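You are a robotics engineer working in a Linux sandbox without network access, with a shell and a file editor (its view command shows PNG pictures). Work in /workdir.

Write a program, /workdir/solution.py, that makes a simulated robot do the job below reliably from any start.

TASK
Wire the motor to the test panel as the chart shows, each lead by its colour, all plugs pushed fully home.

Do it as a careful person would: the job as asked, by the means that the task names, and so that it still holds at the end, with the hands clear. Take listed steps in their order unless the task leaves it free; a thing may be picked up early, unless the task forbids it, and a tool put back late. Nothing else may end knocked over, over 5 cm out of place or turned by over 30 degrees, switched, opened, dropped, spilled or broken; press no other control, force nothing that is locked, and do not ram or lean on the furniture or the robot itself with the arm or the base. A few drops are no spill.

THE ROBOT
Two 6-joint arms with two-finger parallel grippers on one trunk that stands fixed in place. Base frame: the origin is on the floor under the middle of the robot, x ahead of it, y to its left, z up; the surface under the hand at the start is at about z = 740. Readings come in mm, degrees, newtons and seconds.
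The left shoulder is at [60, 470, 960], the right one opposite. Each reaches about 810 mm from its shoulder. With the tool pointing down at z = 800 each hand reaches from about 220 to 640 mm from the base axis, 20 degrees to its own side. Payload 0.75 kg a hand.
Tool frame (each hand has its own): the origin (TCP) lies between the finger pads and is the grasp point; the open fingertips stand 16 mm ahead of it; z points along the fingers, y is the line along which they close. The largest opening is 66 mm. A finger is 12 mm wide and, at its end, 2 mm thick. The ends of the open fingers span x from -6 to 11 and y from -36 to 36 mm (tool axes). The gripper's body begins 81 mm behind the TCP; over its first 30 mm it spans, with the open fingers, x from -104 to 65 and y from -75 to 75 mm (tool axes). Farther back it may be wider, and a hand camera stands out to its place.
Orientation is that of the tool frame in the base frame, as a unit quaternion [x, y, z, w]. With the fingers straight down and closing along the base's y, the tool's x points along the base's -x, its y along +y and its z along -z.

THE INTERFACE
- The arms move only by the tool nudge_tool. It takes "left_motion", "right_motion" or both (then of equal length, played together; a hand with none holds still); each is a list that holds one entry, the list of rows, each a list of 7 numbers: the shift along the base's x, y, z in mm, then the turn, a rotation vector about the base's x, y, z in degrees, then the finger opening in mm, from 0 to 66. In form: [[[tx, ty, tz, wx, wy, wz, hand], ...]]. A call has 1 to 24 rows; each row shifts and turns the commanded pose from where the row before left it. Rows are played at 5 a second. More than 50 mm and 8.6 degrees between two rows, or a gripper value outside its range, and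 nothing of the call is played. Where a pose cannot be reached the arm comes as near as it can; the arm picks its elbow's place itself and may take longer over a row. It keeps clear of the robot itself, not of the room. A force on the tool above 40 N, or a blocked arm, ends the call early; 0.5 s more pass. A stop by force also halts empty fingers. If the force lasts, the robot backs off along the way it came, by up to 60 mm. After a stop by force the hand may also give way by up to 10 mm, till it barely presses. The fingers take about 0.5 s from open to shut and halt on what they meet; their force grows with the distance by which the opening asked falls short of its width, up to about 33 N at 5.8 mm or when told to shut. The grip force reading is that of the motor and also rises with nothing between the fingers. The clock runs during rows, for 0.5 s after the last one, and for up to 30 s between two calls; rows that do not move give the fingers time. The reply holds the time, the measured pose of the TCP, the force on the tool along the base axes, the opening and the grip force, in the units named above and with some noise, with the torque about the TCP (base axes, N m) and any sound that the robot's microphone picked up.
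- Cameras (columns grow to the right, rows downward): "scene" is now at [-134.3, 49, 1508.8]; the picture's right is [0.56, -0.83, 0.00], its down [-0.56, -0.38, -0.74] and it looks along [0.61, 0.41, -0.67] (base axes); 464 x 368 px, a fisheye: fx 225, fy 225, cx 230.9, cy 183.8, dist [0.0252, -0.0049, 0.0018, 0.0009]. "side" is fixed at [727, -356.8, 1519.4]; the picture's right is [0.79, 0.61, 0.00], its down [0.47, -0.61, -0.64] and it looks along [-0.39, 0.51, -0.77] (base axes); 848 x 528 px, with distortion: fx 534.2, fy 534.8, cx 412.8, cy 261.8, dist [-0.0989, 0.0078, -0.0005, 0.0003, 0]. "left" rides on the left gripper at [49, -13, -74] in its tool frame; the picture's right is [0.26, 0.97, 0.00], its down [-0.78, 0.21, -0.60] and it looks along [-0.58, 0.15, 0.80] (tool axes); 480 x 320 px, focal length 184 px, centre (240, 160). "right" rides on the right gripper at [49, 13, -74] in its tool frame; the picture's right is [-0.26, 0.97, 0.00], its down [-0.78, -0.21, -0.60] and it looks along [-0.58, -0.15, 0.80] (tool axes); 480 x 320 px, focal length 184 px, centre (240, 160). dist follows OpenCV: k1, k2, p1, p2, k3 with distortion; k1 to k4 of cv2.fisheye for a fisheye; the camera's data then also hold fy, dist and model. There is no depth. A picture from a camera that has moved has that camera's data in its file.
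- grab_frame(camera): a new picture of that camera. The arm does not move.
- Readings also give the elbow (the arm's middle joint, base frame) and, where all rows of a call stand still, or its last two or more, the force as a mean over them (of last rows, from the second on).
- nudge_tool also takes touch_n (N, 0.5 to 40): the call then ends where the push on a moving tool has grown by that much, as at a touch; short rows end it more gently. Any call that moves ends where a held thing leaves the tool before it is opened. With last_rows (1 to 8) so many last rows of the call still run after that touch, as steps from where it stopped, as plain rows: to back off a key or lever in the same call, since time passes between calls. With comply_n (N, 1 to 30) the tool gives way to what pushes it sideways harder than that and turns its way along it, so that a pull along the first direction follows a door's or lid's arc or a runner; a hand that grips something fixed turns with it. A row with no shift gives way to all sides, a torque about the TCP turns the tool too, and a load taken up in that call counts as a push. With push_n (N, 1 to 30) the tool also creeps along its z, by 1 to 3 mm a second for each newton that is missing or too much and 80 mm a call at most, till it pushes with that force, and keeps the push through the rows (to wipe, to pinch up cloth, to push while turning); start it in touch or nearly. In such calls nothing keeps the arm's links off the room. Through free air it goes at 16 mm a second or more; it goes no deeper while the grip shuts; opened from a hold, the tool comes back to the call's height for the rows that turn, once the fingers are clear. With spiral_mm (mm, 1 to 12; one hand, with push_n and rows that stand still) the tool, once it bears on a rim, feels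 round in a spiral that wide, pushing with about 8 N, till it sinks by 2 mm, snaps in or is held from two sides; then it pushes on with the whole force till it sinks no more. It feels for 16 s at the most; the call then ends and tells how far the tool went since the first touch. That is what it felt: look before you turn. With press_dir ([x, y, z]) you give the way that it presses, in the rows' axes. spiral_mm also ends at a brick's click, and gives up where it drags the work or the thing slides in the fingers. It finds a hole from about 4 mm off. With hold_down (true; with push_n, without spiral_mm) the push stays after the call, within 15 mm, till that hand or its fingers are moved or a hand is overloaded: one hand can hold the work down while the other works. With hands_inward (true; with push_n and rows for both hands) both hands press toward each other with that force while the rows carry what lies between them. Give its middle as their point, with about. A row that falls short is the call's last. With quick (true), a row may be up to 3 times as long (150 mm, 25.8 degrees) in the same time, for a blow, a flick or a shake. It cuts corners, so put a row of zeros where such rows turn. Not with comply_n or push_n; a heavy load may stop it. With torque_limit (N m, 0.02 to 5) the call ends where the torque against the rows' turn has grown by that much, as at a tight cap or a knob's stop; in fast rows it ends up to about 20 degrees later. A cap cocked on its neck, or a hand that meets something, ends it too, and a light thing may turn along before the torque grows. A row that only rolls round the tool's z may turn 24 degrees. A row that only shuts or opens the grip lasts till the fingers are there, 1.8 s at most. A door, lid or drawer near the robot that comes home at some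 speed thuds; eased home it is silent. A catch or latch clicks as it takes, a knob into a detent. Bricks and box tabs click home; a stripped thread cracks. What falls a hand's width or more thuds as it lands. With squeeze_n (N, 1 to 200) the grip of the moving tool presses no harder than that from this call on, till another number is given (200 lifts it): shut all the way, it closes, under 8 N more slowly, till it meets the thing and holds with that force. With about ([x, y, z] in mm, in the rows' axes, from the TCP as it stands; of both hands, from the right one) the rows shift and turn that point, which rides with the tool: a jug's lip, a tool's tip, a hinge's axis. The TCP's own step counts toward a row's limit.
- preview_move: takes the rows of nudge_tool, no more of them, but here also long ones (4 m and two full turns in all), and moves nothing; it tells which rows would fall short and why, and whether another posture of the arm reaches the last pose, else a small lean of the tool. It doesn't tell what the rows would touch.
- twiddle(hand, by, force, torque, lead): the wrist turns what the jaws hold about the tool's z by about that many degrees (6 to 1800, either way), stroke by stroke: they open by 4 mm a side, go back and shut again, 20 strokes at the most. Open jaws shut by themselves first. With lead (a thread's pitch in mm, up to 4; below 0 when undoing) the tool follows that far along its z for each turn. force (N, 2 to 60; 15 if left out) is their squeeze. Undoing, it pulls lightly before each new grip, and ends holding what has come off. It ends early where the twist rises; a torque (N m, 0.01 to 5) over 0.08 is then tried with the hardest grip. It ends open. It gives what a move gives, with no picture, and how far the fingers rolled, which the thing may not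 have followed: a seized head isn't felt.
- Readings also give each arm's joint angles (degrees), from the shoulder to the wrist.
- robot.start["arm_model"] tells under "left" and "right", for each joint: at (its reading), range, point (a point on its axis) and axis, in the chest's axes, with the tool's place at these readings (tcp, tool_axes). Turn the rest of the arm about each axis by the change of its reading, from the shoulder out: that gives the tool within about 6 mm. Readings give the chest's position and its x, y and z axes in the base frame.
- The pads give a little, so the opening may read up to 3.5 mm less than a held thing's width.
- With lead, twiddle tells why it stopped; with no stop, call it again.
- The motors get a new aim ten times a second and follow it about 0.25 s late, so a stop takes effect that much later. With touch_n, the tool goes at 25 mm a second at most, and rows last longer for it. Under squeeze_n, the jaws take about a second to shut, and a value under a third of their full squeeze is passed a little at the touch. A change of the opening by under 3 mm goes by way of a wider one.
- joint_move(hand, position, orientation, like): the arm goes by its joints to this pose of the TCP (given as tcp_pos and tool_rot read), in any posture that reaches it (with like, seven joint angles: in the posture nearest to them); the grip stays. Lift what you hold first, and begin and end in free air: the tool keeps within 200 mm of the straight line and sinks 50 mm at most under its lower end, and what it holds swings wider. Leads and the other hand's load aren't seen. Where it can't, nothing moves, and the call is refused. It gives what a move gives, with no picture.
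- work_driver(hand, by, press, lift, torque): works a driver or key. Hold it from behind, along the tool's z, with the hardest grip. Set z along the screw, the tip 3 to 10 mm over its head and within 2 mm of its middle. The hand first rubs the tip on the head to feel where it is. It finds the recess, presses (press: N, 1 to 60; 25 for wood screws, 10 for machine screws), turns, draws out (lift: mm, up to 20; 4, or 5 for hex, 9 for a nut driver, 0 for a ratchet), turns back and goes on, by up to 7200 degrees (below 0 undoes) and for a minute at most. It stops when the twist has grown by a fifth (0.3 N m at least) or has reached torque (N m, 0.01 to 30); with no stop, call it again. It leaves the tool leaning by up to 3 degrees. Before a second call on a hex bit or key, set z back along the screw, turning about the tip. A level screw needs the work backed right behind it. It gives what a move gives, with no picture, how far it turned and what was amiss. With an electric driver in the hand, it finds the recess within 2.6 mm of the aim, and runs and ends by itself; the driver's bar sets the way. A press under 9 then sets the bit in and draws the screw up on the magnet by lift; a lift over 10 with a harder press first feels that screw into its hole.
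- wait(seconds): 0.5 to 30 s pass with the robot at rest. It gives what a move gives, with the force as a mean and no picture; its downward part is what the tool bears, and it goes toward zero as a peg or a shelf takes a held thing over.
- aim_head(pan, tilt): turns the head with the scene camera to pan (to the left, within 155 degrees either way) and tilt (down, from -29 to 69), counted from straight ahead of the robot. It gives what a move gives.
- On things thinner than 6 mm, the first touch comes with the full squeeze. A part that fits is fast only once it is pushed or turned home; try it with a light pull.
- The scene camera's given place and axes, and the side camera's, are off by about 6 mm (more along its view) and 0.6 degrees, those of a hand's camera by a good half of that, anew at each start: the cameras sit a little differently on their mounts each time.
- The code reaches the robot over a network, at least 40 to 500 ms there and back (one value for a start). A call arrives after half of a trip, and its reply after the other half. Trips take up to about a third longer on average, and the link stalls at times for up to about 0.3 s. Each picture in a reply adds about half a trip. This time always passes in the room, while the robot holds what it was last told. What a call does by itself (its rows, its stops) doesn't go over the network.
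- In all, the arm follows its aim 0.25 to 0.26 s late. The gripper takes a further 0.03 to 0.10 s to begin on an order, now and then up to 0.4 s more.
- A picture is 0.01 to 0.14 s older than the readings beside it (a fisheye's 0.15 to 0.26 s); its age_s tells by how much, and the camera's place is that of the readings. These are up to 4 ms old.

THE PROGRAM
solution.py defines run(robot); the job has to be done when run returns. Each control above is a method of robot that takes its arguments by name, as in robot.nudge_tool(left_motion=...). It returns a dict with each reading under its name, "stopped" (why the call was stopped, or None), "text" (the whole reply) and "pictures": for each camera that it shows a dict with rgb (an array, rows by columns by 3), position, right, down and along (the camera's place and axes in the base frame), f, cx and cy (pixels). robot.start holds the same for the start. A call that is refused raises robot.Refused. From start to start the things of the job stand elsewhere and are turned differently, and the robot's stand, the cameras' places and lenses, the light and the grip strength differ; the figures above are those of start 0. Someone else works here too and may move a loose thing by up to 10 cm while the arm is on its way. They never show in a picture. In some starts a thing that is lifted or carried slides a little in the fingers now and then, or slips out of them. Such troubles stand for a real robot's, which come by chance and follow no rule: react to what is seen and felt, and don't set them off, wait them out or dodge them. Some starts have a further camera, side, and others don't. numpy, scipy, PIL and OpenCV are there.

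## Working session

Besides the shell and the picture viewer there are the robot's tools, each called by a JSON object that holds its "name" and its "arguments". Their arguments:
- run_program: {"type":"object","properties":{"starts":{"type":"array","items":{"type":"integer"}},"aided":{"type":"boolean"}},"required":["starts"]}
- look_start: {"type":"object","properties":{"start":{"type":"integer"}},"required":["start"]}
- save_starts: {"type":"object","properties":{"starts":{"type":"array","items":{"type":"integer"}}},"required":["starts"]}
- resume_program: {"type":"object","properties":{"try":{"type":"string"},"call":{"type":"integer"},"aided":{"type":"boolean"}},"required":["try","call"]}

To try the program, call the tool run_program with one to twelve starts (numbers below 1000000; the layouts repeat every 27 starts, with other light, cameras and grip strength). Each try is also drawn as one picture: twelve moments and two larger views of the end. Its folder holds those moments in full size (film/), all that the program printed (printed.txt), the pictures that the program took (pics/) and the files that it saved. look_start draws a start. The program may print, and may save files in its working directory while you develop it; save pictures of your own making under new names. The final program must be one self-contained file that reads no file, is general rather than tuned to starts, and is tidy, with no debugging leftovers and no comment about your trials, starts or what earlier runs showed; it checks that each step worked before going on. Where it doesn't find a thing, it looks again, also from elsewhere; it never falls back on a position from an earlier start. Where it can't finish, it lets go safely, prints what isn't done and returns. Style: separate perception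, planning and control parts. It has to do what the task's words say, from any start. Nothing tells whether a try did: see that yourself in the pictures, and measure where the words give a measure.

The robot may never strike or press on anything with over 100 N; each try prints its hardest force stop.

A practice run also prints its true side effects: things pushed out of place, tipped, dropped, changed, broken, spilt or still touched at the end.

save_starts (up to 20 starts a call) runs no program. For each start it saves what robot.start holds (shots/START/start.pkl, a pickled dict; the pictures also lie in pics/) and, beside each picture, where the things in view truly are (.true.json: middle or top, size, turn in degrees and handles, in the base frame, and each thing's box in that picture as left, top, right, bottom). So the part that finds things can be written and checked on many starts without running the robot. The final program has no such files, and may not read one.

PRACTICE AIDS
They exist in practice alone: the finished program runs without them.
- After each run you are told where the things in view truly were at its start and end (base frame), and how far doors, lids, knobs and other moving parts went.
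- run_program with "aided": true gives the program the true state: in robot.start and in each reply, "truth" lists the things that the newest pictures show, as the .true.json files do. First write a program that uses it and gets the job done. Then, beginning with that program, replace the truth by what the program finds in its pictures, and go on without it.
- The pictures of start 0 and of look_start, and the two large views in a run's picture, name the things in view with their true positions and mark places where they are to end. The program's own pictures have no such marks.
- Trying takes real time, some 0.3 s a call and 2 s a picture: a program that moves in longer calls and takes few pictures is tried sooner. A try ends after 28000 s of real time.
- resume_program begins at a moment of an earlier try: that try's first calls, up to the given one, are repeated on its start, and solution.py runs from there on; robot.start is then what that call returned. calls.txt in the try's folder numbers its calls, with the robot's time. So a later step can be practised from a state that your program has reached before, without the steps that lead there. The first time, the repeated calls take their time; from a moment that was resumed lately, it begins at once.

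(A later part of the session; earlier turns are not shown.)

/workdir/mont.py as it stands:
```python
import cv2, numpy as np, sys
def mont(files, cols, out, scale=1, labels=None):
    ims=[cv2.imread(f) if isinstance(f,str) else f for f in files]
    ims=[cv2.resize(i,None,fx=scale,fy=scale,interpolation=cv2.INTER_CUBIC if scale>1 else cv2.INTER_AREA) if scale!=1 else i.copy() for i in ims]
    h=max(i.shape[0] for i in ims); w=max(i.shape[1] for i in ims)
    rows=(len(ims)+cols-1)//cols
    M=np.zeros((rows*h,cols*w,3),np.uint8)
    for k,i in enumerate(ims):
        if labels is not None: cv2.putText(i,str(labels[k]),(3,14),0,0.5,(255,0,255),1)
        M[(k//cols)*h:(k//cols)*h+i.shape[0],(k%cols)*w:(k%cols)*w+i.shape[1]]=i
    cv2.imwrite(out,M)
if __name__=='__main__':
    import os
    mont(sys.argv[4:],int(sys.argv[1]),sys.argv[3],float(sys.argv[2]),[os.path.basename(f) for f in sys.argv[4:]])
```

```bash
cd /workdir && cat src/50_task*
```

```text
# ======================================================================================
# Control: the job
# ======================================================================================

class Wiring:
    """Looks, picks, plugs in and checks, with one hand over the bench at a time."""

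    def __init__(self, robot):
        self.robot, self.bench, self.calibration = robot, Bench(), Calibration()
        self.arms = {hand: Arm(robot, hand, self.calibration.errors[hand]) for hand in SIDE}
        self.mats = {}
        self.arm = None           # the one that is over the bench

    # ---- moving and looking

    def use(self, hand):
        if self.arm is not self.arms[hand]:
            self.park()
            self.arm = self.arms[hand]

    def park(self):
        if self.arm:
            self.go(PARKED[self.arm.hand])
            self.arm = None

    def go(self, goal, opening=None, lowest=CRUISE_Z, step=45.0):
        arm = self.arm
        route = plan_route(self.bench, arm.hand, arm.command, goal, max(opening or 0, arm.width), lowest)
        return arm.travel(route, step, opening=opening)

    def view(self, thing=None):
        """A picture of the working hand, placed by a unit in it if one is named: (view, that unit's fit)."""
        view = self.arm.picture()
        view.place(self.arm.errors)
        fit = thing and self.calibration.observe(view, thing, self.bench.free_sockets)
        self.bench.read_colours(view, self.mats[view.hand])
        if fit: note('   fit', thing.name, fit.good, '%.0f/%d' % (fit.support, fit.in_view), self.arm.pose.step_to(view.tool), np.array(list(fit.rings.values())))  # dev
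        return view, fit

    def look_at(self, target, eye, hand=None):
        """A view of a place from about target + eye, by the given hand if that can get there."""
        plans = {name: plan_look(self.bench, name, arm.command, target, np.array(eye, float)) for name, arm in self.arms.items()}
        hand = min(plans, key=lambda name: plans[name][0] - 3 * (name == hand))
        if plans[hand][1] is None:
            return None
        self.use(hand)
        self.go(plans[hand][1], opening=66, lowest=890)
        view = self.view(self.bench.nearest_unit(target))[0]
        self.bench.note_leads(view)
        return view

    # ---- the panel and the motor

    def find_units(self, things):
        """Finds units with the head's camera, the hands out of its way."""
        self.park()
        for pan, tilt in ((3, 52), (-18, 46), (22, 46)):
            self.robot.aim_head(pan=pan, tilt=tilt)
            view = View(self.robot.grab_frame(camera="scene")["pictures"]["scene"])
            for thing in list(things):
                score, pose = search_unit(view, thing)
                note('scene', thing.name, score, pose and pose.at)  # dev
                if score > 0.58:
                    thing.pose = pose
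                    self.calibration.doubt(thing, 10, 2)
                    things = [other for other in things if other is not thing]
            if not things:
                return True
        return False

    def calibrate(self, hand):
        """Shows a hand's camera the units from several sides, to learn its mount and the arm's errors."""
        bench, side, views = self.bench, SIDE[hand], []
        self.use(hand)
        outer, inner = (bench.socket(name) for name in (("AMMETER IN", "SUPPLY NEUTRAL") if side > 0 else ("FIELD OUT", "LAMP OUT")))
        for target, eye, heading in ((outer - [90, 0, 0], (-30, 0, 270), 190), (outer + [10, 0, 0], (-150, 0, 170), 150),
                                     (outer + [30, -30 * side, 0], (-190, 0, 140), 185), (inner - [60, 0, 0], (-50, 0, 250), 240),
                                     (inner - [90, -40 * side, 0], (-30, -50 * side, 270), 100)):
            headings = [side * (heading + aside) for aside in (0, 25, -25, 50)]
            tool = plan_look(bench, hand, PARKED[hand].turned(about_z(side * (heading - 180)), PARKED[hand].at),
                             target, np.array(eye, float), headings)[1]
            if tool and self.go(tool, opening=66, lowest=890):
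                views.append(self.arm.picture())
        self.arm.errors.fitted_mount = fit_mount(hand, views)
        for view, thing in itertools.product(views, bench.units[::int(side)]):
            fit = self.calibration.observe(view, thing, bench.free_sockets)
            if fit: note('   cal', thing.name, fit.good, '%.0f/%d' % (fit.support, fit.in_view), self.arm.errors.values)  # dev
        self.mats[hand] = mat_colour(views, bench.panel)
        return views

    def survey(self):
        for hand, arm in self.arms.items():
            arm.travel([arm.command.shifted(UP * max(0, 980 - arm.command.at[2])), PARKED[hand]], opening=66)
        if not self.find_units(self.bench.units):
            return False
        views = self.calibrate("right") + self.calibrate("left")
        for view in views:
            view.place(self.calibration.errors[view.hand])
            self.bench.read_colours(view, self.mats[view.hand])
            self.bench.note_leads(view)
        for colour in CHART:
            self.bench.loose[colour] = distinct([plug for view in views for plug in rough_plugs([view], colour, self.bench, True)], 28)[:2]
            tell(colour, self.bench.loose[colour])  # dev
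        for view in views: show(view, sum(self.bench.loose.values(), []), 'survey')  # dev
        return True

    # ---- finding a plug

    def places_to_look(self, colour, sockets):
        """Where a loose plug of a colour should be, then all along the bench."""
        bench = self.bench
        anchors = [bench.socket(name) - [60, 0, DECK_HEIGHT] for name in CHART[colour] if name in bench.seated]
        if bench.loose[colour]:
            last = np.mean([plug.middle for plug in bench.loose[colour]], axis=0)
            for anchor in anchors:
                span = 60 + 0.55 * np.linalg.norm(np.subtract(*map(bench.socket, CHART[colour])))
                last = anchor + unit(last - anchor) * min(np.linalg.norm(last - anchor), span)
            yield last
        yield from anchors
        rows = bench.panel.pose.to_world(grid([-170, -30], np.arange(-480, 330, 160), [-DECK_HEIGHT]))
        yield from sorted(rows, key=lambda place: abs(place[1] - bench.socket(sockets[0])[1]))

    def locate(self, colour, sockets):
        """The loose plugs of a colour as they lie now, and the views that show them."""
        bench = self.bench
        wanted = sum(name not in bench.seated for name in CHART[colour])
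        expected = choose_plug(bench, bench.loose[colour], sockets)
        hand = expected[2].hand if expected else None
        for place in self.places_to_look(colour, sockets):
            view = self.look_at(place, (-70, 0, 270), hand)
            plugs = find_plugs([view], colour, bench)[:wanted] if view else []
            if view: tell(colour, plugs); show(view, plugs, 'look')  # dev
            if plugs:
                views, hand = [view], view.hand
                if len(plugs) < wanted or any(plug.score < 0.6 or abs(plug.axis[2]) > 0.01 for plug in plugs):
                    views += filter(None, [self.look_at(plugs[0].middle, (-40, 110 * SIDE[hand], 220), hand)])
                    plugs = find_plugs(views, colour, bench)[:wanted]
                    tell(colour, plugs); show(views[-1], plugs, 'look2')  # dev
                if plugs:
                    bench.loose[colour] = plugs
                    return plugs, views
            hand = self.arm and self.arm.hand
        return [], []

    # ---- picking up and putting down

    def see_again(self, colour, plug, views):
        """Adds a view to those of a plug and finds it anew; where they disagree, the new view counts alone."""
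        views = views[-2:] + [self.view(self.bench.nearest_unit(plug.middle))[0]]
        plugs = [refine_plug(views, colour, plug, self.bench)]
        if min(plugs[0].score, joint_scores(views[-1:], colour, plugs[0].tip[None], plugs[0].axis[None])[0]) < 0.5:
            views = views[-1:]
            plugs = find_plugs(views, colour, self.bench)
        plug = min(plugs, key=lambda other: np.linalg.norm(other.middle - plug.middle), default=None)
        tell(colour, [plug] if plug else []); show(views[-1], plugs, 'again%d' % len(views))  # dev
        return plug, views

    def reach_for(self, colour, plug, socket, grasp, views, shunned):
        """Brings the open fingers close to a plug, looking on the way: the grasp in the arm's reckoning, or None."""
        self.use(grasp.hand)
        arm, bench, standoff = self.arm, self.bench, 70
        if not self.go(grasp.tool.shifted(-grasp.onward * standoff + UP * 20), opening=44, lowest=880):
            return None
        for _ in range(5):
            aim = grasp.tool.shifted(-grasp.onward * standoff)
            arm.arrive(aim, grasp.onward, opening=44 if standoff > 30 else grasp.opening)
            plug, views = self.see_again(colour, plug, views)
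            if not plug:
                return None
            renewed = make_grasp(bench, arm.hand, plug, grasp.style, grasp.opening)
            if renewed and grasp_strain(bench, renewed) < np.inf:
                renewed.direct = grasp.direct
            else:
                renewed = plan_grasp(bench, plug, socket, [arm.hand], shunned)[1]
            if not renewed:
                return None
            grasp, change = renewed, grasp.tool.step_to(renewed.tool)
            moved, twist = np.linalg.norm(change[:3]), np.linalg.norm(change[3:])
            note('   pick', grasp.style, 'moved %.1f twist %.1f' % (moved, twist))  # dev
            if standoff < 30 and moved < 7 and twist < 10:
                middle = arm.pose.to_world(views[-1].tool.to_local(plug.middle))
                grasp.plug = Plug(middle + plug.axis * BODY_MIDDLE, plug.axis)
                return grasp
            standoff = 24
            if moved > 25 or twist > 30:
                standoff = 70
                arm.shift(UP * 30)
                self.go(grasp.tool.shifted(-grasp.onward * standoff + UP * 20), lowest=830)
        return None

    def pick(self, colour, grasp):
        """Shuts the fingers on the plug that they have reached for, and lifts it; true if it is held."""
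        arm, plug = self.arm, grasp.plug
        arm.trim(grasp.hold.middle, plug.middle - grasp.onward * 20, grasp.onward, 1.5)
        ahead = (plug.middle - arm.pose.to_world(grasp.hold.middle)) @ grasp.onward
        went = arm.feel_along(grasp.onward, ahead, 7 if grasp.grounded else 1)
        short = ahead - went if grasp.grounded and went and abs(ahead - went) < 5 else 0
        note('   down', plug.middle - arm.pose.to_world(grasp.hold.middle), 'F', arm.force)  # dev
        arm.grip(0)
        held = plug.placed(arm.pose.shifted(grasp.onward * short).inverse())
        axis = unit(held.axis * [1, 0, 1])
        grasp.hold = Plug(held.middle * [1, 0, 1] + axis * BODY_MIDDLE, axis)
        note('   shut', arm.width, 'F', arm.force, 'middle', held.middle)  # dev
        if arm.width < 7:
            arm.grip(grasp.opening)
        arm.shift(-grasp.onward * 38, step=10)
        if self.holding():
            view = self.view()[0]
            before = grasp.hold  # dev
            grasp.hold = fit_hold(view, colour, grasp.hold, 1.0)
            tell_hold(self, view, colour, before, grasp.hold)  # dev
            return True
        arm.shift(UP * 30, opening=30)
        return False

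    def holding(self):
        return self.arm.opening == 0 and self.arm.width > 7

    def put_down(self, colour, hold, socket):
        """Lays the held plug on the table, where it can be taken for its socket."""
        arm = self.arm
        tool = plan_put_down(self.bench, arm.hand, arm.pose, hold, colour, socket)
        note('put down', tool and (hold.placed(tool).middle, heading_of(hold.placed(tool).axis)))  # dev
        if tool and self.go(tool.shifted(UP * 40), lowest=790, step=30):
            arm.arrive(tool.shifted(UP * 16), -UP)
            low = min(hold.placed(arm.pose).middle[2] - BODY_RADIUS, hand_points(arm.pose, 12)[0][:, 2].min())
            arm.feel_along(-UP, low - TABLE_Z, 1)
        self.bench.loose[colour] = [hold.placed(arm.pose)]
        arm.grip(26)
        arm.shift(UP * 50)

    # ---- plugging in

    def line_up(self, colour, hold, socket, heading):
        """Brings the held plug's pin just over its socket: (hold, the socket as the arm reckons it), or None."""
        arm, bench, thing = self.arm, self.bench, self.bench.unit_of(socket)
        target, height = bench.socket(socket), 15
        for _ in range(4):
            arm.arrive(upright_pose(hold, target + UP * height, heading), -UP)
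            if not self.holding():
                return None
            if thing is bench.motor:
                self.calibration.doubt(thing, 1.5, 0.7)
            view, fit = self.view(thing)
            before = hold  # dev
            hold = max((fit_hold(view, colour, hold, doubt) for doubt in (0.4, 3.0)),
                       key=lambda found: found.score - 0.02 * np.linalg.norm(found.tip - hold.tip))
            tell_hold(self, view, colour, before, hold, socket)  # dev
            if not (fit and fit.good):
                height += 8
                continue
            seen = hold.placed(view.tool)
            miss = bench.socket(socket) - seen.tip
            target, height = arm.pose.to_world(hold.tip) + miss, 11
            note('   miss', miss, 'tilt %.1f' % angle_between(seen.axis, -UP))  # dev
            if np.linalg.norm(miss[:2]) < 7 and angle_between(seen.axis, -UP) < 5:
                arm.trim(hold.tip, target + UP * 7, -UP, 0.9)
                return hold, target
        return None

    def snapped(self):
        return self.arm.sounds[-1:] == ["snap"]

    def push_in(self, hold, mouth):
        """Lowers the pin into the socket and pushes till it snaps or is held up; gives the depth that it reached."""
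        arm = self.arm
        inward = unit((arm.kinematics.shoulder - mouth) * [1, 1, 0])

        def depth():
            return mouth[2] - arm.pose.to_world(hold.tip)[2]
        told, eased = max(5.0, depth()), 0.0
        free = arm.shift(UP * (depth() - told), step=2.5)
        while True:
            note('   push told %.0f depth %.1f' % (told, depth()), 'side', (arm.pose.to_world(hold.tip) - mouth)[:2], 'F', arm.force, arm.sounds)  # dev
            behind = told - depth()
            if self.snapped() or not free or behind > (9 if depth() < 5 else 17) or depth() > PIN_LENGTH + 7:
                return depth()
            free = arm.shift(-UP * 5 + inward * (0.35 * behind - eased), step=2.5)
            told, eased = told + 5, 0.35 * behind

    def push_again(self, hold, mouth):
        """Takes a plug that stands in its socket anew, a little higher and free of strain, and pushes it on."""
        arm = self.arm
        arm.relax()
        if not self.snapped():
            plug = hold.placed(arm.pose)
            arm.grip(20)
            arm.arrive(arm.pose.shifted(UP * 3), -UP)
            arm.grip(0)
            hold = plug.placed(arm.pose.inverse())
            self.push_in(hold, mouth)
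        return hold

    def sound_depth(self, colour, hold, socket):
        """With the pin resting on the deck, a view tells how far from the camera the plug truly is."""
        view, fit = self.view(self.bench.unit_of(socket))
        before = hold  # dev
        hold = fit_hold(view, colour, hold, 1.0)
        if fit and fit.good:
            tip = view.tool.to_world(hold.tip)
            error = view.on_level(view.project(tip), DECK_Z + RING_HEIGHT / 2) - tip
            if np.linalg.norm(error) < 10:
                hold = Plug(hold.tip + error @ view.tool.axes, hold.axis, hold.score)
            note('   sounded', error, 'miss', self.bench.socket(socket) - tip - error)  # dev
        tell_hold(self, view, colour, before, hold, socket)  # dev
        return hold

    def let_go(self):
        arm = self.arm
        arm.relax()
        arm.grip(22)
        arm.shift(-arm.command.axes[:, 2] * 55, step=14)

    def insert(self, colour, hold, socket):
        """Carries the held plug to its socket and pushes it home; the hand ends empty."""
        arm, bench = self.arm, self.bench
        heading = plan_insertion(bench, arm.hand, hold, socket, arm.pose)[1]
        note('insert', socket, heading)  # dev
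        if heading is not None:
            hover = upright_pose(hold, bench.socket(socket) + UP * 34, heading)
            self.go(hover, lowest=hover.at[2], step=30)
            for _ in range(4):
                lined_up = self.holding() and self.line_up(colour, hold, socket, heading)
                if not lined_up:
                    break
                hold, mouth = lined_up
                arm.sounds.clear()
                depth = self.push_in(hold, mouth)
                note('PUSHED', arm.hand, colour, socket, self.snapped(), 'hd %.0f' % heading, 'side', ((arm.pose.to_world(hold.tip) - mouth) @ about_z(heading)), 'across %.1f place %.1f' % (hold.tip @ np.cross(hold.axis, [0, 1, 0]), hold.tip @ hold.axis - (FINGER_TIP @ hold.axis).max()), 'F', arm.force)  # dev
                if depth > 8 and not self.snapped():
                    hold = self.push_again(hold, mouth)
                if self.snapped():
                    self.let_go()
                    bench.seated[socket] = colour
                    view = self.view(bench.unit_of(socket))[0]; show(view, [bench.home(socket)], 'home'); tell(colour, [bench.home(socket)])  # dev
                    return True
                if depth <= 8:
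                    hold = self.sound_depth(colour, hold, socket)
                arm.relax()
                arm.shift(UP * (depth + 22), step=6)
        if self.holding():
            self.put_down(colour, hold, socket)
        else:
            arm.shift(UP * 30, opening=30)
        return False

    def connect(self, colour, sockets):
        """Gets a loose plug of a colour into one of the sockets."""
        shunned = []
        for _ in range(5):
            plugs, views = self.locate(colour, sockets)
            choice = choose_plug(self.bench, plugs, sockets, shunned)
            if not choice:
                note('NO GRASP' if plugs else 'NOT FOUND', colour)  # dev
                return False
            plug, socket, planned = choice
            note('PICK', colour, socket, planned.hand, planned.style, planned.opening, planned.direct, plug.middle)  # dev
            grasp = self.reach_for(colour, plug, socket, planned, views, shunned)
            if not (grasp and self.pick(colour, grasp)):
                shunned.append((planned.hand, planned.style))
                note('MISSED', colour)  # dev
                continue
            self.bench.loose[colour] = [other for other in plugs if other is not plug]
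            if not grasp.direct or grasp.hold.score < 0.35:
                self.put_down(colour, grasp.hold, socket)
            elif self.insert(colour, grasp.hold, socket):
                note('HOME', colour, socket)  # dev
                return True
            else: note('FAILED', colour, socket)  # dev
        return False

    def run(self):
        if not self.survey():
            print("Not done: the panel or the motor could not be found.")
            return
        for colour, sockets in WIRING_ORDER:
            self.connect(colour, [name for name in sockets if name not in self.bench.seated])
            if _L.clock > LIMIT: break  # dev
        self.park()
        print("free:", self.bench.free_sockets)


def run(robot):
    Wiring(robot).run()
```

```bash
cd /workdir; cat dev/wrap.py; cat dev/load.py; cat sh.py; ls dev runs
```

```text
# ---- dev wrapper (not part of the final program)
import pickle as _pk, time as _tm, traceback as _tb
np.set_printoptions(precision=1, suppress=True, linewidth=200)
class _Log:
    def __init__(s, r):
        s._r = r; s.start = r.start; s.Refused = r.Refused; s.n = 0; s.clock = r.start.get('clock', 0); s.t0 = _tm.time(); s.truth = None
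        s.f = open('log.pkl', 'wb'); s._put(('start', {}, r.start)); s.notes = open('notes.txt', 'w'); s.shown = open('shown.pkl', 'wb'); s.brief = []; s.state = open('state.pkl', 'wb')
    def _put(s, e):
        _pk.dump(e, s.f); s.f.flush()
    def __getattr__(s, name):
        f = getattr(s._r, name)
        def g(**k):
            if s.clock > LIMIT + 200: raise TimeoutError
            t = _tm.time(); r = f(**k); r['wall'] = _tm.time() - t; s.n += 1; s.clock = r.get('clock', s.clock)
            s.truth = r.get('truth')
            s._put((name, k, r))
            if r.get('stopped') or r.get('heard') or any('out of reach' in a for a in r):
                note('   !', r.get('stopped'), r.get('heard'), [(a, r[a]) for a in r if 'out of reach' in a])
            return r
        return g
_run = run
_L = None
def note(*a):
    print('[%d %.0fs]' % (_L.n, _L.clock), *a, file=_L.notes, flush=True)
    if a[0] in ('MISSED', 'FAILED', 'NO GRASP', 'NOT FOUND', 'LOOSE'): _L.brief.append('%s %s@%d' % (a[0], a[1], _L.n))
def _true(colour): return [(np.array(t['centre']), t.get('tilt')) for t in _L.truth or [] if t['name'] == colour + ' plug']
def _err(colour, p):
    T = _true(colour)
    if not T: return ''
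    c, tilt = min(T, key=lambda t: np.linalg.norm(t[0] - p.at(28.))); return 'true %s tilt %s err %s' % (c, tilt, p.at(28.) - c)
def tell(colour, plugs):
    for p in plugs: note('  ', colour, p.middle, 'hd %.0f dip %.0f sc %.2f cr %.2f' % (heading_of(p.axis), -np.degrees(np.arcsin(p.axis[2])), p.score, p.crowding), _err(colour, p))
    if not plugs: note('  ', colour, 'none', _true(colour))
def tell_hold(w, v, colour, a, b, socket=None):
    ang = lambda h: np.degrees(np.arctan2(h.axis[0], h.axis[2])); d = b.tip - a.tip
    note('   hold w %.1f tip' % w.arm.width, b.tip, 'slant %.1f->%.1f along %.1f across %.1f sc %.2f' % (ang(a), ang(b), d @ a.axis, d @ np.cross(a.axis, [0, 1, 0]), b.score), _err(colour, b.placed(v.tool)))
    show(v, [b.placed(v.tool)], 'hold', socket and round_edge(w.bench.socket(socket), RING_RADIUS, 16).points)
def show(v, plugs, label, pts=None):
    L = []
    for pl in plugs:
        sd = unit(np.cross(pl.axis, pl.middle - v.camera.at)); o = [(0, 2), (18, 2), (18, 6), (46, 6), (56, 2.5)]
        L.append(v.project(np.array([pl.at(s) + sd * t for s, t in o] + [pl.at(s) - sd * t for s, t in o[::-1]])))
    if pts is not None: L.append(v.project(pts))
    b = _W.bench; fl = lambda p: (p.at, p.axes)
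    _pk.dump(dict(n=getattr(v, 'n', 0), label=label, hand=v.hand, width=v.width, tool=fl(v.tool), mount=fl(v.mount), units=[fl(u.pose) for u in b.units], seated=dict(b.seated), mat=_W.mats[v.hand], plugs=[(p.tip, p.axis, p.score) for p in plugs]), _L.state); _L.state.flush()
    _pk.dump((_L.n, label, cv2.imencode('.jpg', v.rgb[..., ::-1].astype('u1'), [1, 92])[1], L), _L.shown); _L.shown.flush()
_init, _picture = Wiring.__init__, Arm.picture
def _i(self, robot):
    global _W
    _W = self; _init(self, robot)
def _p(self):
    v = _picture(self); v.n = _L.n; return v
Wiring.__init__, Arm.picture = _i, _p
def run(robot):
    global _L
    _L = _Log(robot)
    try: _run(_L)
    except Exception: print(_tb.format_exc()[-900:]); note(_tb.format_exc())
    finally:
        _L.f.close(); print(_L.brief, 'wall %.0f cpu %.0f' % (_tm.time() - _L.t0, _tm.process_time()))
import glob,pickle,sys,time,json
sys.path.insert(0,'/workdir')
from mont import mont
for f in sorted(glob.glob('/workdir/src/*.py')): exec(compile(open(f).read(),f,'exec'))
np.set_printoptions(precision=2,suppress=True,linewidth=200)
def truth_of(s):
    T={}
    for f in glob.glob(f'/workdir/shots/{s}/pics/*.true.json'):
        for t in json.load(open(f))['things']: T[(t['name'],tuple(t['centre']))]=t
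    return list(T.values())
def load(run):
    f=open(f'/workdir/runs/{run}/log.pkl','rb'); L=[]
    while True:
        try: e=pickle.load(f)
        except Exception: return L
        if isinstance(e,list): return e
        L.append(e)
def hand_pics(run):
    last={}; out=[]
    for i,(n,k,r) in enumerate(load(run)):
        last.update({a:b for a,b in r.items() if a!='pictures'})
        if n=='grab_frame' and k['camera'] in SIDE:
            h=k['camera']
            out.append(dict(run=run,i=i,h=h,pic=r['pictures'][h],pose=Pose(np.array(last[h+'_tcp_pos']),Rotation.from_quat(last[h+'_tool_rot']).as_matrix()),w=last[h+'_width'],q=np.delete(np.array(last[h+'_joint angles']),2),truth=r.get('truth'),F=np.array(last[h+'_force'])))
    return out
def bgr(p): return np.ascontiguousarray(np.asarray(p['rgb'] if isinstance(p,dict) else p)[...,::-1]).astype('u1')
COL=dict(red=(0,0,255),yellow=(0,255,255),blue=(255,100,0),green=(0,255,0),black=(255,255,255))
def draw(im,v,pl,c=(255,0,255),k=1,txt=True):
    sd=unit(np.cross(pl.axis,pl.middle-v.camera.at))
    o=[(0,2),(18,2),(18,6),(46,6),(56,2.5)]; pts=np.array([pl.at(s)+sd*t for s,t in o]+[pl.at(s)-sd*t for s,t in o[::-1]])
    u=(v.project(pts)+.5)*k-.5
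    if np.abs(u).max()<5000:
        cv2.polylines(im,[np.round(u*8).astype('i4')],True,c,1,cv2.LINE_AA,3)
        if txt: cv2.putText(im,'%.2f z%.0f'%(pl.score,pl.middle[2]),tuple(u[0].astype(int)),0,.4,c)
def moves(run):
    L=load(run); rd=lambda r,h: Pose(np.array(r[h+'_tcp_pos'],float),Rotation.from_quat(r[h+'_tool_rot']).as_matrix())
    sent={h:rd(L[0][2],h) for h in SIDE}; out=[]
    for i,(n,k,r) in enumerate(L):
        if n!='nudge_tool': continue
        for h in SIDE:
            if h+'_motion' in k:
                Q=[KINEMATICS[h].joints(sent[h])]
                for row in k[h+'_motion'][0]:
                    sent[h]=Pose(sent[h].at+row[:3],turn(row[3:6])@sent[h].axes); Q.append(KINEMATICS[h].joints(sent[h]))
                if r['stopped']: sent[h]=rd(r,h)
                out.append(dict(i=i,h=h,Q=np.array(Q),sent=sent[h],pose=rd(r,h),q=np.delete(np.array(r[h+'_joint angles']),2),qi=KINEMATICS[h].joints(rd(r,h)),r=r,k=k))
    return out

class Replay:
    """stands in for the robot: serves the logged replies in order"""
    class Refused(Exception): pass
    def __init__(s,run,stop=1e9): s.L=load(run); s.start=s.L[0][2]; s.n=0; s.stop=stop
    def __getattr__(s,name):
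        def g(**k):
            s.n+=1
            if s.n>s.stop or s.n>=len(s.L): raise StopIteration
            assert s.L[s.n][0]==name,(s.n,name,s.L[s.n][0]); return s.L[s.n][2]
        return g
# sh.py run lo hi [crop] : montage of the annotated views between calls lo and hi
import sys,pickle,cv2,numpy as np,glob
from mont import mont
run=glob.glob('runs/*'+sys.argv[1])[-1] if '_' in sys.argv[1] else sorted(glob.glob('runs/*_start'+sys.argv[1]))[-1]
lo,hi=int(sys.argv[2]),int(sys.argv[3]); mode=sys.argv[4] if len(sys.argv)>4 else ''
f=open(run+'/shown.pkl','rb'); ims=[];lab=[]
while True:
    try: n,l,j,L=pickle.load(f)
    except Exception: break
    if lo<=n<=hi and (len(sys.argv)<6 or l.startswith(tuple(sys.argv[5].split(',')))):
        k=2 if mode=='z' else 1
        im=cv2.resize(cv2.imdecode(j,1),None,fx=k,fy=k,interpolation=cv2.INTER_CUBIC)
        for u in L:
            if np.abs(u).max()<3000: cv2.polylines(im,[np.round(((u+.5)*k-.5)*8).astype('i4')],True,(255,0,255),1,cv2.LINE_AA,3)
        ims.append(im[:200*k,140*k:340*k] if mode in('z','c') else im); lab.append(f'{n} {l}')
mont(ims,min(len(ims),{'z':4,'c':8}.get(mode,4)),'tmp/a.png',.75 if mode=='s' else 1,lab)
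dev:
an.py
ba.py
base.py
e1.py
e2.py
e3.py
e4.py
e5.py
ed.py
load.py
smoke.py
t1.py
t10.py
t11.py
t12.py
t13.py
t14.py
t15.py
t16.py
t17.py
t2.py
t3.py
t4.py
t5.py
t6.py
t7.py
t8.py
t9.py
wrap.py

runs:
003_start0
004_start0
005_start0
006_start0
007_start0
008_start0
009_start0
010_start1
010_start2
010_start3
010_start4
010_start5
010_start6
011_start0
011_start1
011_start2
011_start3
012_start0
012_start1
012_start2
012_start3
012_start4
012_start5
```

```bash
cd /workdir && for d in runs/012_start*; do echo == $d; grep PUSHED $d/notes.txt | sed 's/  */ /g' | cut -c1-170; done
```

```text
== runs/012_start0
[50 78s] PUSHED left red AMMETER IN True hd -209 side [ -1. 0. -17.3] across 10.5 place 28.7 F [-0.7 0.6 11.9]
[80 119s] PUSHED left red SUPPLY LIVE True hd -169 side [ -2.6 -0.3 -19.3] across 6.0 place 27.1 F [-7.6 6.3 15.1]
[107 157s] PUSHED left green ROTOR IN False hd 144 side [-3.1 -0.1 0. ] across 9.9 place 28.1 F [ 2.2 -1.9 9.6]
[121 173s] PUSHED left green ROTOR IN False hd 144 side [ -1.5 0.1 -12.7] across 10.4 place 28.5 F [-1.2 1.4 10. ]
[143 201s] PUSHED left green ROTOR IN False hd 144 side [ -1.1 0.4 -12.9] across 11.4 place 30.1 F [-0.9 -0.1 10.4]
[164 227s] PUSHED left green ROTOR IN False hd 144 side [ -1.4 0.5 -12.9] across 12.2 place 33.3 F [ 1.6 -2.8 8.1]
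[205 285s] PUSHED right green ROTOR IN False hd 184 side [ -5.8 -10.3 14.2] across 3.9 place 25.1 F [-17.3 -4.8 30.4]
[214 298s] PUSHED right green ROTOR IN False hd 184 side [-4.2 -7.3 12.7] across 4.2 place 25.6 F [-22.5 -7.9 29.7]
[223 310s] PUSHED right green ROTOR IN False hd 184 side [-4.2 -6.7 12.6] across 5.7 place 25.5 F [-6.4 -2.2 5.5]
[232 322s] PUSHED right green ROTOR IN False hd 184 side [-3.2 -5.8 12.2] across 5.8 place 25.5 F [-23. -13.2 27.1]
[267 372s] PUSHED right green FIELD OUT True hd 193 side [ 0. 0.5 -15.9] across 7.6 place 29.0 F [-2.2 -4. 10.6]
[429 582s] PUSHED right blue LAMP OUT False hd -159 side [-1.1 -0.7 -0.6] across 9.3 place 26.6 F [ 2.4 3.9 10.7]
[445 602s] PUSHED right blue LAMP OUT False hd -159 side [ -1.4 0.7 -11.9] across 9.4 place 26.7 F [ 1.1 2.3 12.2]
[462 623s] PUSHED right blue LAMP OUT False hd -159 side [-3.3 -2.3 0.8] across 12.9 place 28.2 F [-3.3 -2.1 6.5]
[471 634s] PUSHED right blue LAMP OUT False hd -159 side [-2.8 -1.5 -2.1] across 18.0 place 31.3 F [0.9 1.8 5.6]
[517 708s] PUSHED left blue LAMP OUT True hd -169 side [ 0.8 0.2 -17.9] across 8.1 place 26.1 F [-0.2 -1.7 8.5]
== runs/012_start1
[46 73s] PUSHED left red AMMETER IN False hd -220 side [-4.8 -0.1 0.3] across 8.3 place 27.8 F [ 0.2 -1.1 15. ]
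[58 87s] PUSHED left red AMMETER IN True hd -220 side [ -3.5 -0.3 -18.1] across 15.7 place 29.6 F [-2.6 -2.5 10.8]
[86 125s] PUSHED left red SUPPLY LIVE False hd 190 side [ -4.4 0.9 -12. ] across 9.5 place 30.1 F [-10.2 8.3 23.5]
[104 147s] PUSHED left red SUPPLY LIVE False hd 190 side [-3.7 1.5 -2.9] across 10.1 place 34.3 F [-5. 6.2 15.8]
[115 160s] PUSHED left red SUPPLY LIVE False hd 190 side [ -3.3 0.9 -12.5] across 4.9 place 31.7 F [-11.7 8.7 24.5]
[152 212s] PUSHED right green ROTOR IN True hd -169 side [ -0.2 0.2 -17.1] across 7.9 place 28.3 F [-0.5 -0.5 10.7]
[179 249s] PUSHED right green FIELD OUT True hd -169 side [ -1.5 0.4 -18.1] across 5.9 place 26.4 F [-2.7 -2.6 13.8]
[207 291s] PUSHED left blue LAMP OUT True hd 160 side [ -1.6 -0.3 -17.2] across 8.1 place 27.7 F [-1.7 2.6 13.3]
[270 371s] PUSHED left yellow LAMP IN False hd -210 side [ -6.6 -0.4 -14.4] across 15.6 place 28.0 F [-8.1 8. 17.8]
[287 393s] PUSHED left yellow LAMP IN False hd -210 side [-1.7 0.9 -3.2] across 14.6 place 31.6 F [-2. 1.9 12.1]
[300 408s] PUSHED left yellow LAMP IN False hd -210 side [-3.8 0.5 -2.1] across 14.6 place 29.2 F [-0.7 3.1 9.4]
[312 421s] PUSHED left yellow LAMP IN True hd -210 side [ -1.8 -0.2 -17.6] across 10.7 place 27.7 F [-10.1 11.1 14.5]
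[377 513s] PUSHED left yellow AMMETER OUT False hd -160 side [ -8.4 1.3 -10.4] across 7.8 place 26.9 F [-3.4 2.4 27.3]
[423 585s] PUSHED right blue FIELD IN True hd -188 side [ 0.5 0.4 -16.3] across 7.6 place 25.3 F [-3.5 -0.1 14.8]
== runs/012_start2
[45 72s] PUSHED left red SUPPLY LIVE True hd -190 side [ -0.5 0.2 -18. ] across 7.5 place 29.7 F [-7. 2.8 14.6]
[77 127s] PUSHED right green ROTOR IN True hd 190 side [ -0.6 0. -16.1] across 7.2 place 28.3 F [-2.5 -3.2 10.6]
[106 172s] PUSHED right green FIELD OUT True hd 170 side [ -0.8 -0.1 -17.3] across 5.6 place 26.7 F [-1.4 0. 11.2]
[136 216s] PUSHED right blue LAMP OUT True hd -180 side [ -1.1 -0.2 -17.8] across 7.8 place 27.5 F [-1.3 1.1 12.2]
[168 269s] PUSHED right black ROTOR OUT True hd 170 side [ 0.1 -0.8 -19.1] across 7.6 place 31.4 F [-1.2 0.3 8.3]
[192 309s] PUSHED left yellow LAMP IN False hd -200 side [-2.2 1.3 0. ] across 8.5 place 23.1 F [-0.5 3.2 10.5]
[206 328s] PUSHED left yellow LAMP IN True hd -200 side [ -1.9 0.8 -16.6] across 10.3 place 24.4 F [-0.5 1.4 14.8]
[253 405s] PUSHED left black SUPPLY NEUTRAL False hd -160 side [-3.1 3.3 0.9] across 10.9 place 26.2 F [-3.1 3.3 12.1]
[268 426s] PUSHED left black SUPPLY NEUTRAL True hd -160 side [ -2.6 -0. -17.3] across 18.7 place 26.1 F [-4. 9.2 15. ]
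[294 471s] PUSHED left yellow AMMETER OUT False hd -220 side [-4.8 0.3 -0.4] across 9.2 place 27.2 F [-1.5 -2.1 17.9]
[306 487s] PUSHED left yellow AMMETER OUT True hd -220 side [ -0.2 -0.1 -20.7] across 9.6 place 28.2 F [-4.9 2.7 16. ]
[360 573s] PUSHED right blue FIELD IN False hd 190 side [-3.4 -0.7 0.2] across 7.8 place 30.5 F [-2.3 -2.2 14.1]
[399 633s] PUSHED right blue FIELD IN True hd 190 side [ 0.1 0.8 -15.9] across 7.8 place 27.8 F [-1.6 -1.6 9.8]
== runs/012_start3
[47 84s] PUSHED left red AMMETER IN False hd -230 side [-2.5 0.1 -3.8] across 7.6 place 28.3 F [ 5.6 -2.3 5.1]
[54 94s] PUSHED left red AMMETER IN False hd -230 side [-1.3 -0. 1.2] across 4.0 place 26.3 F [-5. 2.8 11.6]
[66 111s] PUSHED left red AMMETER IN True hd -230 side [ 0.1 -0.3 -17.6] across 7.7 place 27.9 F [-3.8 2.2 12.9]
[94 153s] PUSHED left red SUPPLY LIVE False hd -190 side [ -3.9 1.1 -12.1] across 18.8 place 27.9 F [1.1 1.3 9.2]
[139 229s] PUSHED right green FIELD OUT True hd 170 side [ -0.7 -0.3 -17.3] across 7.7 place 27.9 F [-9.6 -2.1 16. ]
[170 276s] PUSHED right blue LAMP OUT False hd -180 side [-2.9 -3.2 0.1] across 10.3 place 28.2 F [-2.3 -1.4 5.9]
[180 290s] PUSHED right blue LAMP OUT False hd -180 side [-1.3 -1.7 -0.7] across 11.9 place 29.0 F [-1.8 -0.6 4.7]
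[190 305s] PUSHED right blue LAMP OUT False hd -180 side [-2.3 -1.3 -1.9] across 11.6 place 28.7 F [-4.6 -2.7 8.8]
[198 316s] PUSHED right blue LAMP OUT False hd -180 side [-1.4 -1.5 -0.9] across 10.0 place 28.3 F [-3.9 -1.9 6.1]
[227 366s] PUSHED right blue LAMP OUT False hd -180 side [ 0.3 -1.4 -0.3] across 8.8 place 27.8 F [0.5 1. 8.2]
[237 382s] PUSHED right blue LAMP OUT False hd -180 side [-0.6 -1.1 1.1] across 9.7 place 26.2 F [2. 3. 9.6]
[250 401s] PUSHED right blue LAMP OUT False hd -180 side [ -0.3 -0.7 -11.9] across 11.9 place 27.1 F [ 1.2 2.2 11.5]
[273 435s] PUSHED right blue LAMP OUT True hd -180 side [ 0.2 -2. -16.6] across 13.7 place 30.7 F [ 4.1 5.7 11.7]
[305 492s] PUSHED right black ROTOR OUT False hd 181 side [-2.5 -1.5 0.4] across 5.7 place 26.7 F [-2.5 -1.3 7.2]
[318 509s] PUSHED right black ROTOR OUT False hd 181 side [ -2.7 0.1 -16.5] across 12.6 place 27.7 F [0.8 0.1 9.3]
[337 537s] PUSHED right black ROTOR OUT False hd 181 side [-3.8 -2.7 -1.8] across 14.3 place 32.8 F [-0.3 -1. 8.8]
[381 606s] PUSHED right black ROTOR OUT False hd 175 side [ -3.3 -0.3 -13.4] across 8.7 place 27.2 F [-9.1 -4. 16.1]
[400 633s] PUSHED right black ROTOR OUT False hd 175 side [-2.6 -2.2 -2.2] across 9.4 place 29.6 F [-1.4 -2.9 8.3]
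[409 645s] PUSHED right black ROTOR OUT False hd 175 side [-1.4 -1. -2.6] across 8.4 place 28.9 F [-6.9 -4.1 10.8]
[419 659s] PUSHED right black ROTOR OUT False hd 175 side [ 0.4 -0.4 -0.9] across 4.9 place 28.0 F [-10.2 -5.4 8.9]
[451 711s] PUSHED right black ROTOR OUT True hd 175 side [ 0.3 -0.3 -17.8] across 8.4 place 30.1 F [ 0.3 -0.1 10.4]
[504 816s] PUSHED right yellow LAMP IN False hd -170 side [ 2.3 -8.8 -12.8] across 7.0 place 31.0 F [1.3 4. 8.7]
[525 847s] PUSHED right yellow LAMP IN False hd -170 side [ 2.8 -0.6 -27. ] across 9.2 place 31.2 F [-5.9 -4.6 5.1]
[563 915s] PUSHED right yellow LAMP IN False hd -170 side [-3.3 0.7 -7.6] across 8.3 place 28.1 F [4. 1.2 9.4]
[573 930s] PUSHED right yellow LAMP IN False hd -170 side [-1.9 -2. 0.1] across 9.5 place 22.8 F [1.1 1.1 4.2]
[582 943s] PUSHED right yellow LAMP IN False hd -170 side [-1.9 0.2 -0.9] across 16.8 place 23.7 F [-3.8 -5.5 6.4]
== runs/012_start4
[49 81s] PUSHED left red AMMETER IN True hd -180 side [ -1.6 0.1 -16.8] across 8.0 place 26.8 F [-1.5 1.7 9.6]
[89 145s] PUSHED left red SUPPLY LIVE True hd -190 side [ -3.1 0.2 -17.4] across 7.6 place 26.3 F [-3.4 3.5 13.3]
[112 183s] PUSHED right green ROTOR IN False hd -164 side [-4.5 -1.9 -0. ] across 9.6 place 28.9 F [-4.4 -2.5 8.6]
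[123 198s] PUSHED right green ROTOR IN False hd -164 side [-5.2 -0.5 -1.5] across 10.5 place 29.6 F [-4.1 -3.1 10.8]
[130 207s] PUSHED right green ROTOR IN False hd -164 side [-5.2 -0.8 -0.2] across 14.1 place 28.5 F [-4.2 -2.9 10.7]
[140 220s] PUSHED right green ROTOR IN False hd -164 side [-3.1 0.2 -0.6] across 15.5 place 28.5 F [-4.5 -3.7 8.9]
[173 273s] PUSHED right green ROTOR IN False hd -124 side [ -2.9 0.8 -14.3] across 7.6 place 27.8 F [-7.5 -5. 19.4]
[193 301s] PUSHED right green ROTOR IN True hd -124 side [ -1.9 -0.3 -17.9] across 7.1 place 30.9 F [ 0.2 -0.2 10.3]
[221 345s] PUSHED right green FIELD OUT False hd -134 side [-3.7 0. -0.6] across 19.4 place 30.0 F [-7.1 -1.1 9.8]
[232 360s] PUSHED right green FIELD OUT False hd -134 side [ -7.3 0.2 -12.3] across 20.5 place 30.8 F [-2.7 0.4 14.8]
[249 383s] PUSHED right green FIELD OUT False hd -134 side [-5.8 -0.7 -1.5] across 19.4 place 32.4 F [-2.8 -0.2 10. ]
[259 397s] PUSHED right green FIELD OUT False hd -134 side [-4.7 -0.3 -1. ] across 17.9 place 30.7 F [-4.3 0.2 9. ]
[290 444s] PUSHED right green FIELD OUT False hd -174 side [-3.9 -1.2 0.2] across 10.8 place 26.4 F [-2.9 -1.3 10.5]
[298 454s] PUSHED right green FIELD OUT False hd -174 side [-2.2 -1.2 -0.8] across 13.4 place 26.8 F [-3.8 -3.1 8.9]
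[305 463s] PUSHED right green FIELD OUT False hd -174 side [-3.2 -1.1 -0.6] across 14.3 place 26.6 F [-5.2 -3.1 11.4]
[314 474s] PUSHED right green FIELD OUT False hd -174 side [-5.4 -1.5 -1.6] across 16.1 place 26.4 F [-2.4 -2.3 11.6]
[349 530s] PUSHED right green FIELD OUT False hd -144 side [ -6.3 -0. -12.9] across 9.2 place 29.6 F [-9.8 -3.1 16.4]
[367 555s] PUSHED right green FIELD OUT False hd -144 side [-4.8 -0.6 -2.8] across 11.8 place 30.0 F [-4.3 0. 11.5]
[378 569s] PUSHED right green FIELD OUT False hd -144 side [-4.8 -0.9 -2.5] across 12.4 place 30.0 F [-5.2 -1.5 12. ]
[388 582s] PUSHED right green FIELD OUT False hd -144 side [-4.7 -0.2 -1.6] across 8.7 place 29.4 F [-4.5 -0.7 13.8]
[420 634s] PUSHED right green FIELD OUT False hd -133 side [ -3. 0.1 -11.2] across 7.6 place 29.1 F [-4.2 -3.1 16.1]
[438 658s] PUSHED right green FIELD OUT False hd -133 side [-2.9 0.2 -3.8] across 12.4 place 33.2 F [-1.2 -2.1 11.7]
[449 673s] PUSHED right green FIELD OUT True hd -133 side [ -4.3 -0. -17.3] across 8.2 place 30.2 F [-2.1 0.1 10.4]
[481 727s] PUSHED right blue LAMP OUT False hd -190 side [ -0.4 -0.5 -13. ] across 8.1 place 26.5 F [-1.4 1.4 11.9]
[498 751s] PUSHED right blue LAMP OUT False hd -190 side [ 1. -0.7 0.1] across 6.1 place 30.1 F [-1.8 1.6 11.2]
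[507 765s] PUSHED right blue LAMP OUT False hd -190 side [-0.6 -0.8 1.2] across 5.1 place 29.9 F [-0.9 3.2 11.7]
[520 782s] PUSHED right blue LAMP OUT True hd -190 side [ -0.1 -0.3 -17.4] across 6.7 place 30.8 F [ 2.9 1.6 11.6]
== runs/012_start5
[42 67s] PUSHED left red AMMETER IN False hd -190 side [-6.2 2.4 0.4] across 11.2 place 25.9 F [-3.4 2.2 12.2]
[51 77s] PUSHED left red AMMETER IN False hd -190 side [-6.8 1.3 -2.9] across 12.8 place 27.1 F [-1.4 1.4 13.3]
[63 92s] PUSHED left red AMMETER IN False hd -190 side [ -5.1 -0.5 -13.2] across 12.3 place 25.5 F [-13.1 7.4 22.5]
[80 113s] PUSHED left red AMMETER IN False hd -190 side [ -3.9 -0.3 -12.9] across 15.3 place 13.3 F [-13.5 6.7 26.4]
[123 179s] PUSHED left red AMMETER IN False hd -160 side [-1.6 2.6 -4.5] across 9.7 place 24.9 F [-8.9 5.2 17. ]
[131 188s] PUSHED left red AMMETER IN False hd -160 side [-1.9 1.9 -2.2] across 1.6 place 21.8 F [-12.4 5. 20.8]
[140 198s] PUSHED left red AMMETER IN False hd -160 side [-2.8 2.8 -1.7] across -4.6 place 20.9 F [-9.2 4. 19.6]
[148 208s] PUSHED left red AMMETER IN False hd -160 side [-2.2 2.1 -1.6] across -7.6 place 20.9 F [-10.7 4.9 19.8]
[195 278s] PUSHED left red AMMETER IN True hd -220 side [ -0.8 -0.3 -18.6] across 7.8 place 29.7 F [-5.4 4.4 15.5]
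[224 332s] PUSHED left red SUPPLY LIVE False hd -160 side [-4. 1.3 3. ] across 3.8 place 37.7 F [ 0.2 -1.5 15.2]
[236 346s] PUSHED left red SUPPLY LIVE True hd -160 side [ -0.3 1.8 -17.4] across 11.8 place 40.2 F [-2.5 1.8 14.4]
[262 384s] PUSHED right green FIELD OUT True hd 189 side [ -0.3 0.1 -17.6] across 7.4 place 28.5 F [-3.5 -2.8 12.9]
[300 443s] PUSHED right blue LAMP OUT True hd -200 side [ -1.9 0.7 -17.8] across 10.2 place 28.7 F [-1.2 -2.3 11.8]
[332 500s] PUSHED right black ROTOR OUT False hd 189 side [-2.8 0.1 0.8] across 9.8 place 23.2 F [-3.2 -5.2 10.8]
[343 511s] PUSHED right black ROTOR OUT False hd 189 side [-3.3 -0.8 -1.5] across 13.2 place 24.7 F [-3.3 -6.5 11.3]
[354 524s] PUSHED right black ROTOR OUT False hd 189 side [ -3.9 -0.1 -10.7] across 10.4 place 24.6 F [-3.9 -6.3 16.9]
[372 547s] PUSHED right black ROTOR OUT False hd 189 side [-3.4 -2.5 -2.4] across 10.8 place 28.5 F [-3.4 -3.7 12.3]
[406 601s] PUSHED right black ROTOR OUT True hd 189 side [ 0.1 0.3 -18.1] across 7.7 place 28.6 F [-3.4 -2.3 10.1]
[433 639s] PUSHED left yellow LAMP IN True hd -199 side [ -1.6 0. -17.9] across 7.5 place 27.9 F [0.3 1.6 9.8]
[482 720s] PUSHED right black SUPPLY NEUTRAL False hd -150 side [-1.5 -1.1 -0.4] across 12.8 place 30.0 F [-1.7 -3.9 5.6]
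[491 730s] PUSHED right black SUPPLY NEUTRAL False hd -150 side [-1.3 -1.5 -1.7] across 19.4 place 30.6 F [2. 1.6 4.5]
[502 743s] PUSHED right black SUPPLY NEUTRAL False hd -150 side [-1.3 -0.4 -7.4] across 19.3 place 31.0 F [0.7 0.8 7.3]
[510 753s] PUSHED right black SUPPLY NEUTRAL False hd -150 side [-1. -1.5 0.6] across 13.9 place 28.6 F [-3. -6.6 7.6]
[538 800s] PUSHED left black SUPPLY NEUTRAL False hd -180 side [-1. 3.9 0.8] across 8.5 place 24.8 F [-5. 5.2 11.5]
[546 810s] PUSHED left black SUPPLY NEUTRAL False hd -180 side [-3.1 1.1 -3.9] across 14.5 place 28.3 F [-7.5 9.3 13.8]
[558 824s] PUSHED left black SUPPLY NEUTRAL False hd -180 side [ -3.4 0.6 -12.5] across 11.8 place 26.1 F [-0.5 3.5 17.9]
[576 848s] PUSHED left black SUPPLY NEUTRAL False hd -180 side [-2.4 0.7 -2.7] across 13.1 place 29.3 F [ 0.6 1.3 13.1]
[607 890s] PUSHED left black SUPPLY NEUTRAL True hd -160 side [ 1. 0.2 -17.4] across 7.8 place 29.1 F [-2.4 -0.9 10.8]
```

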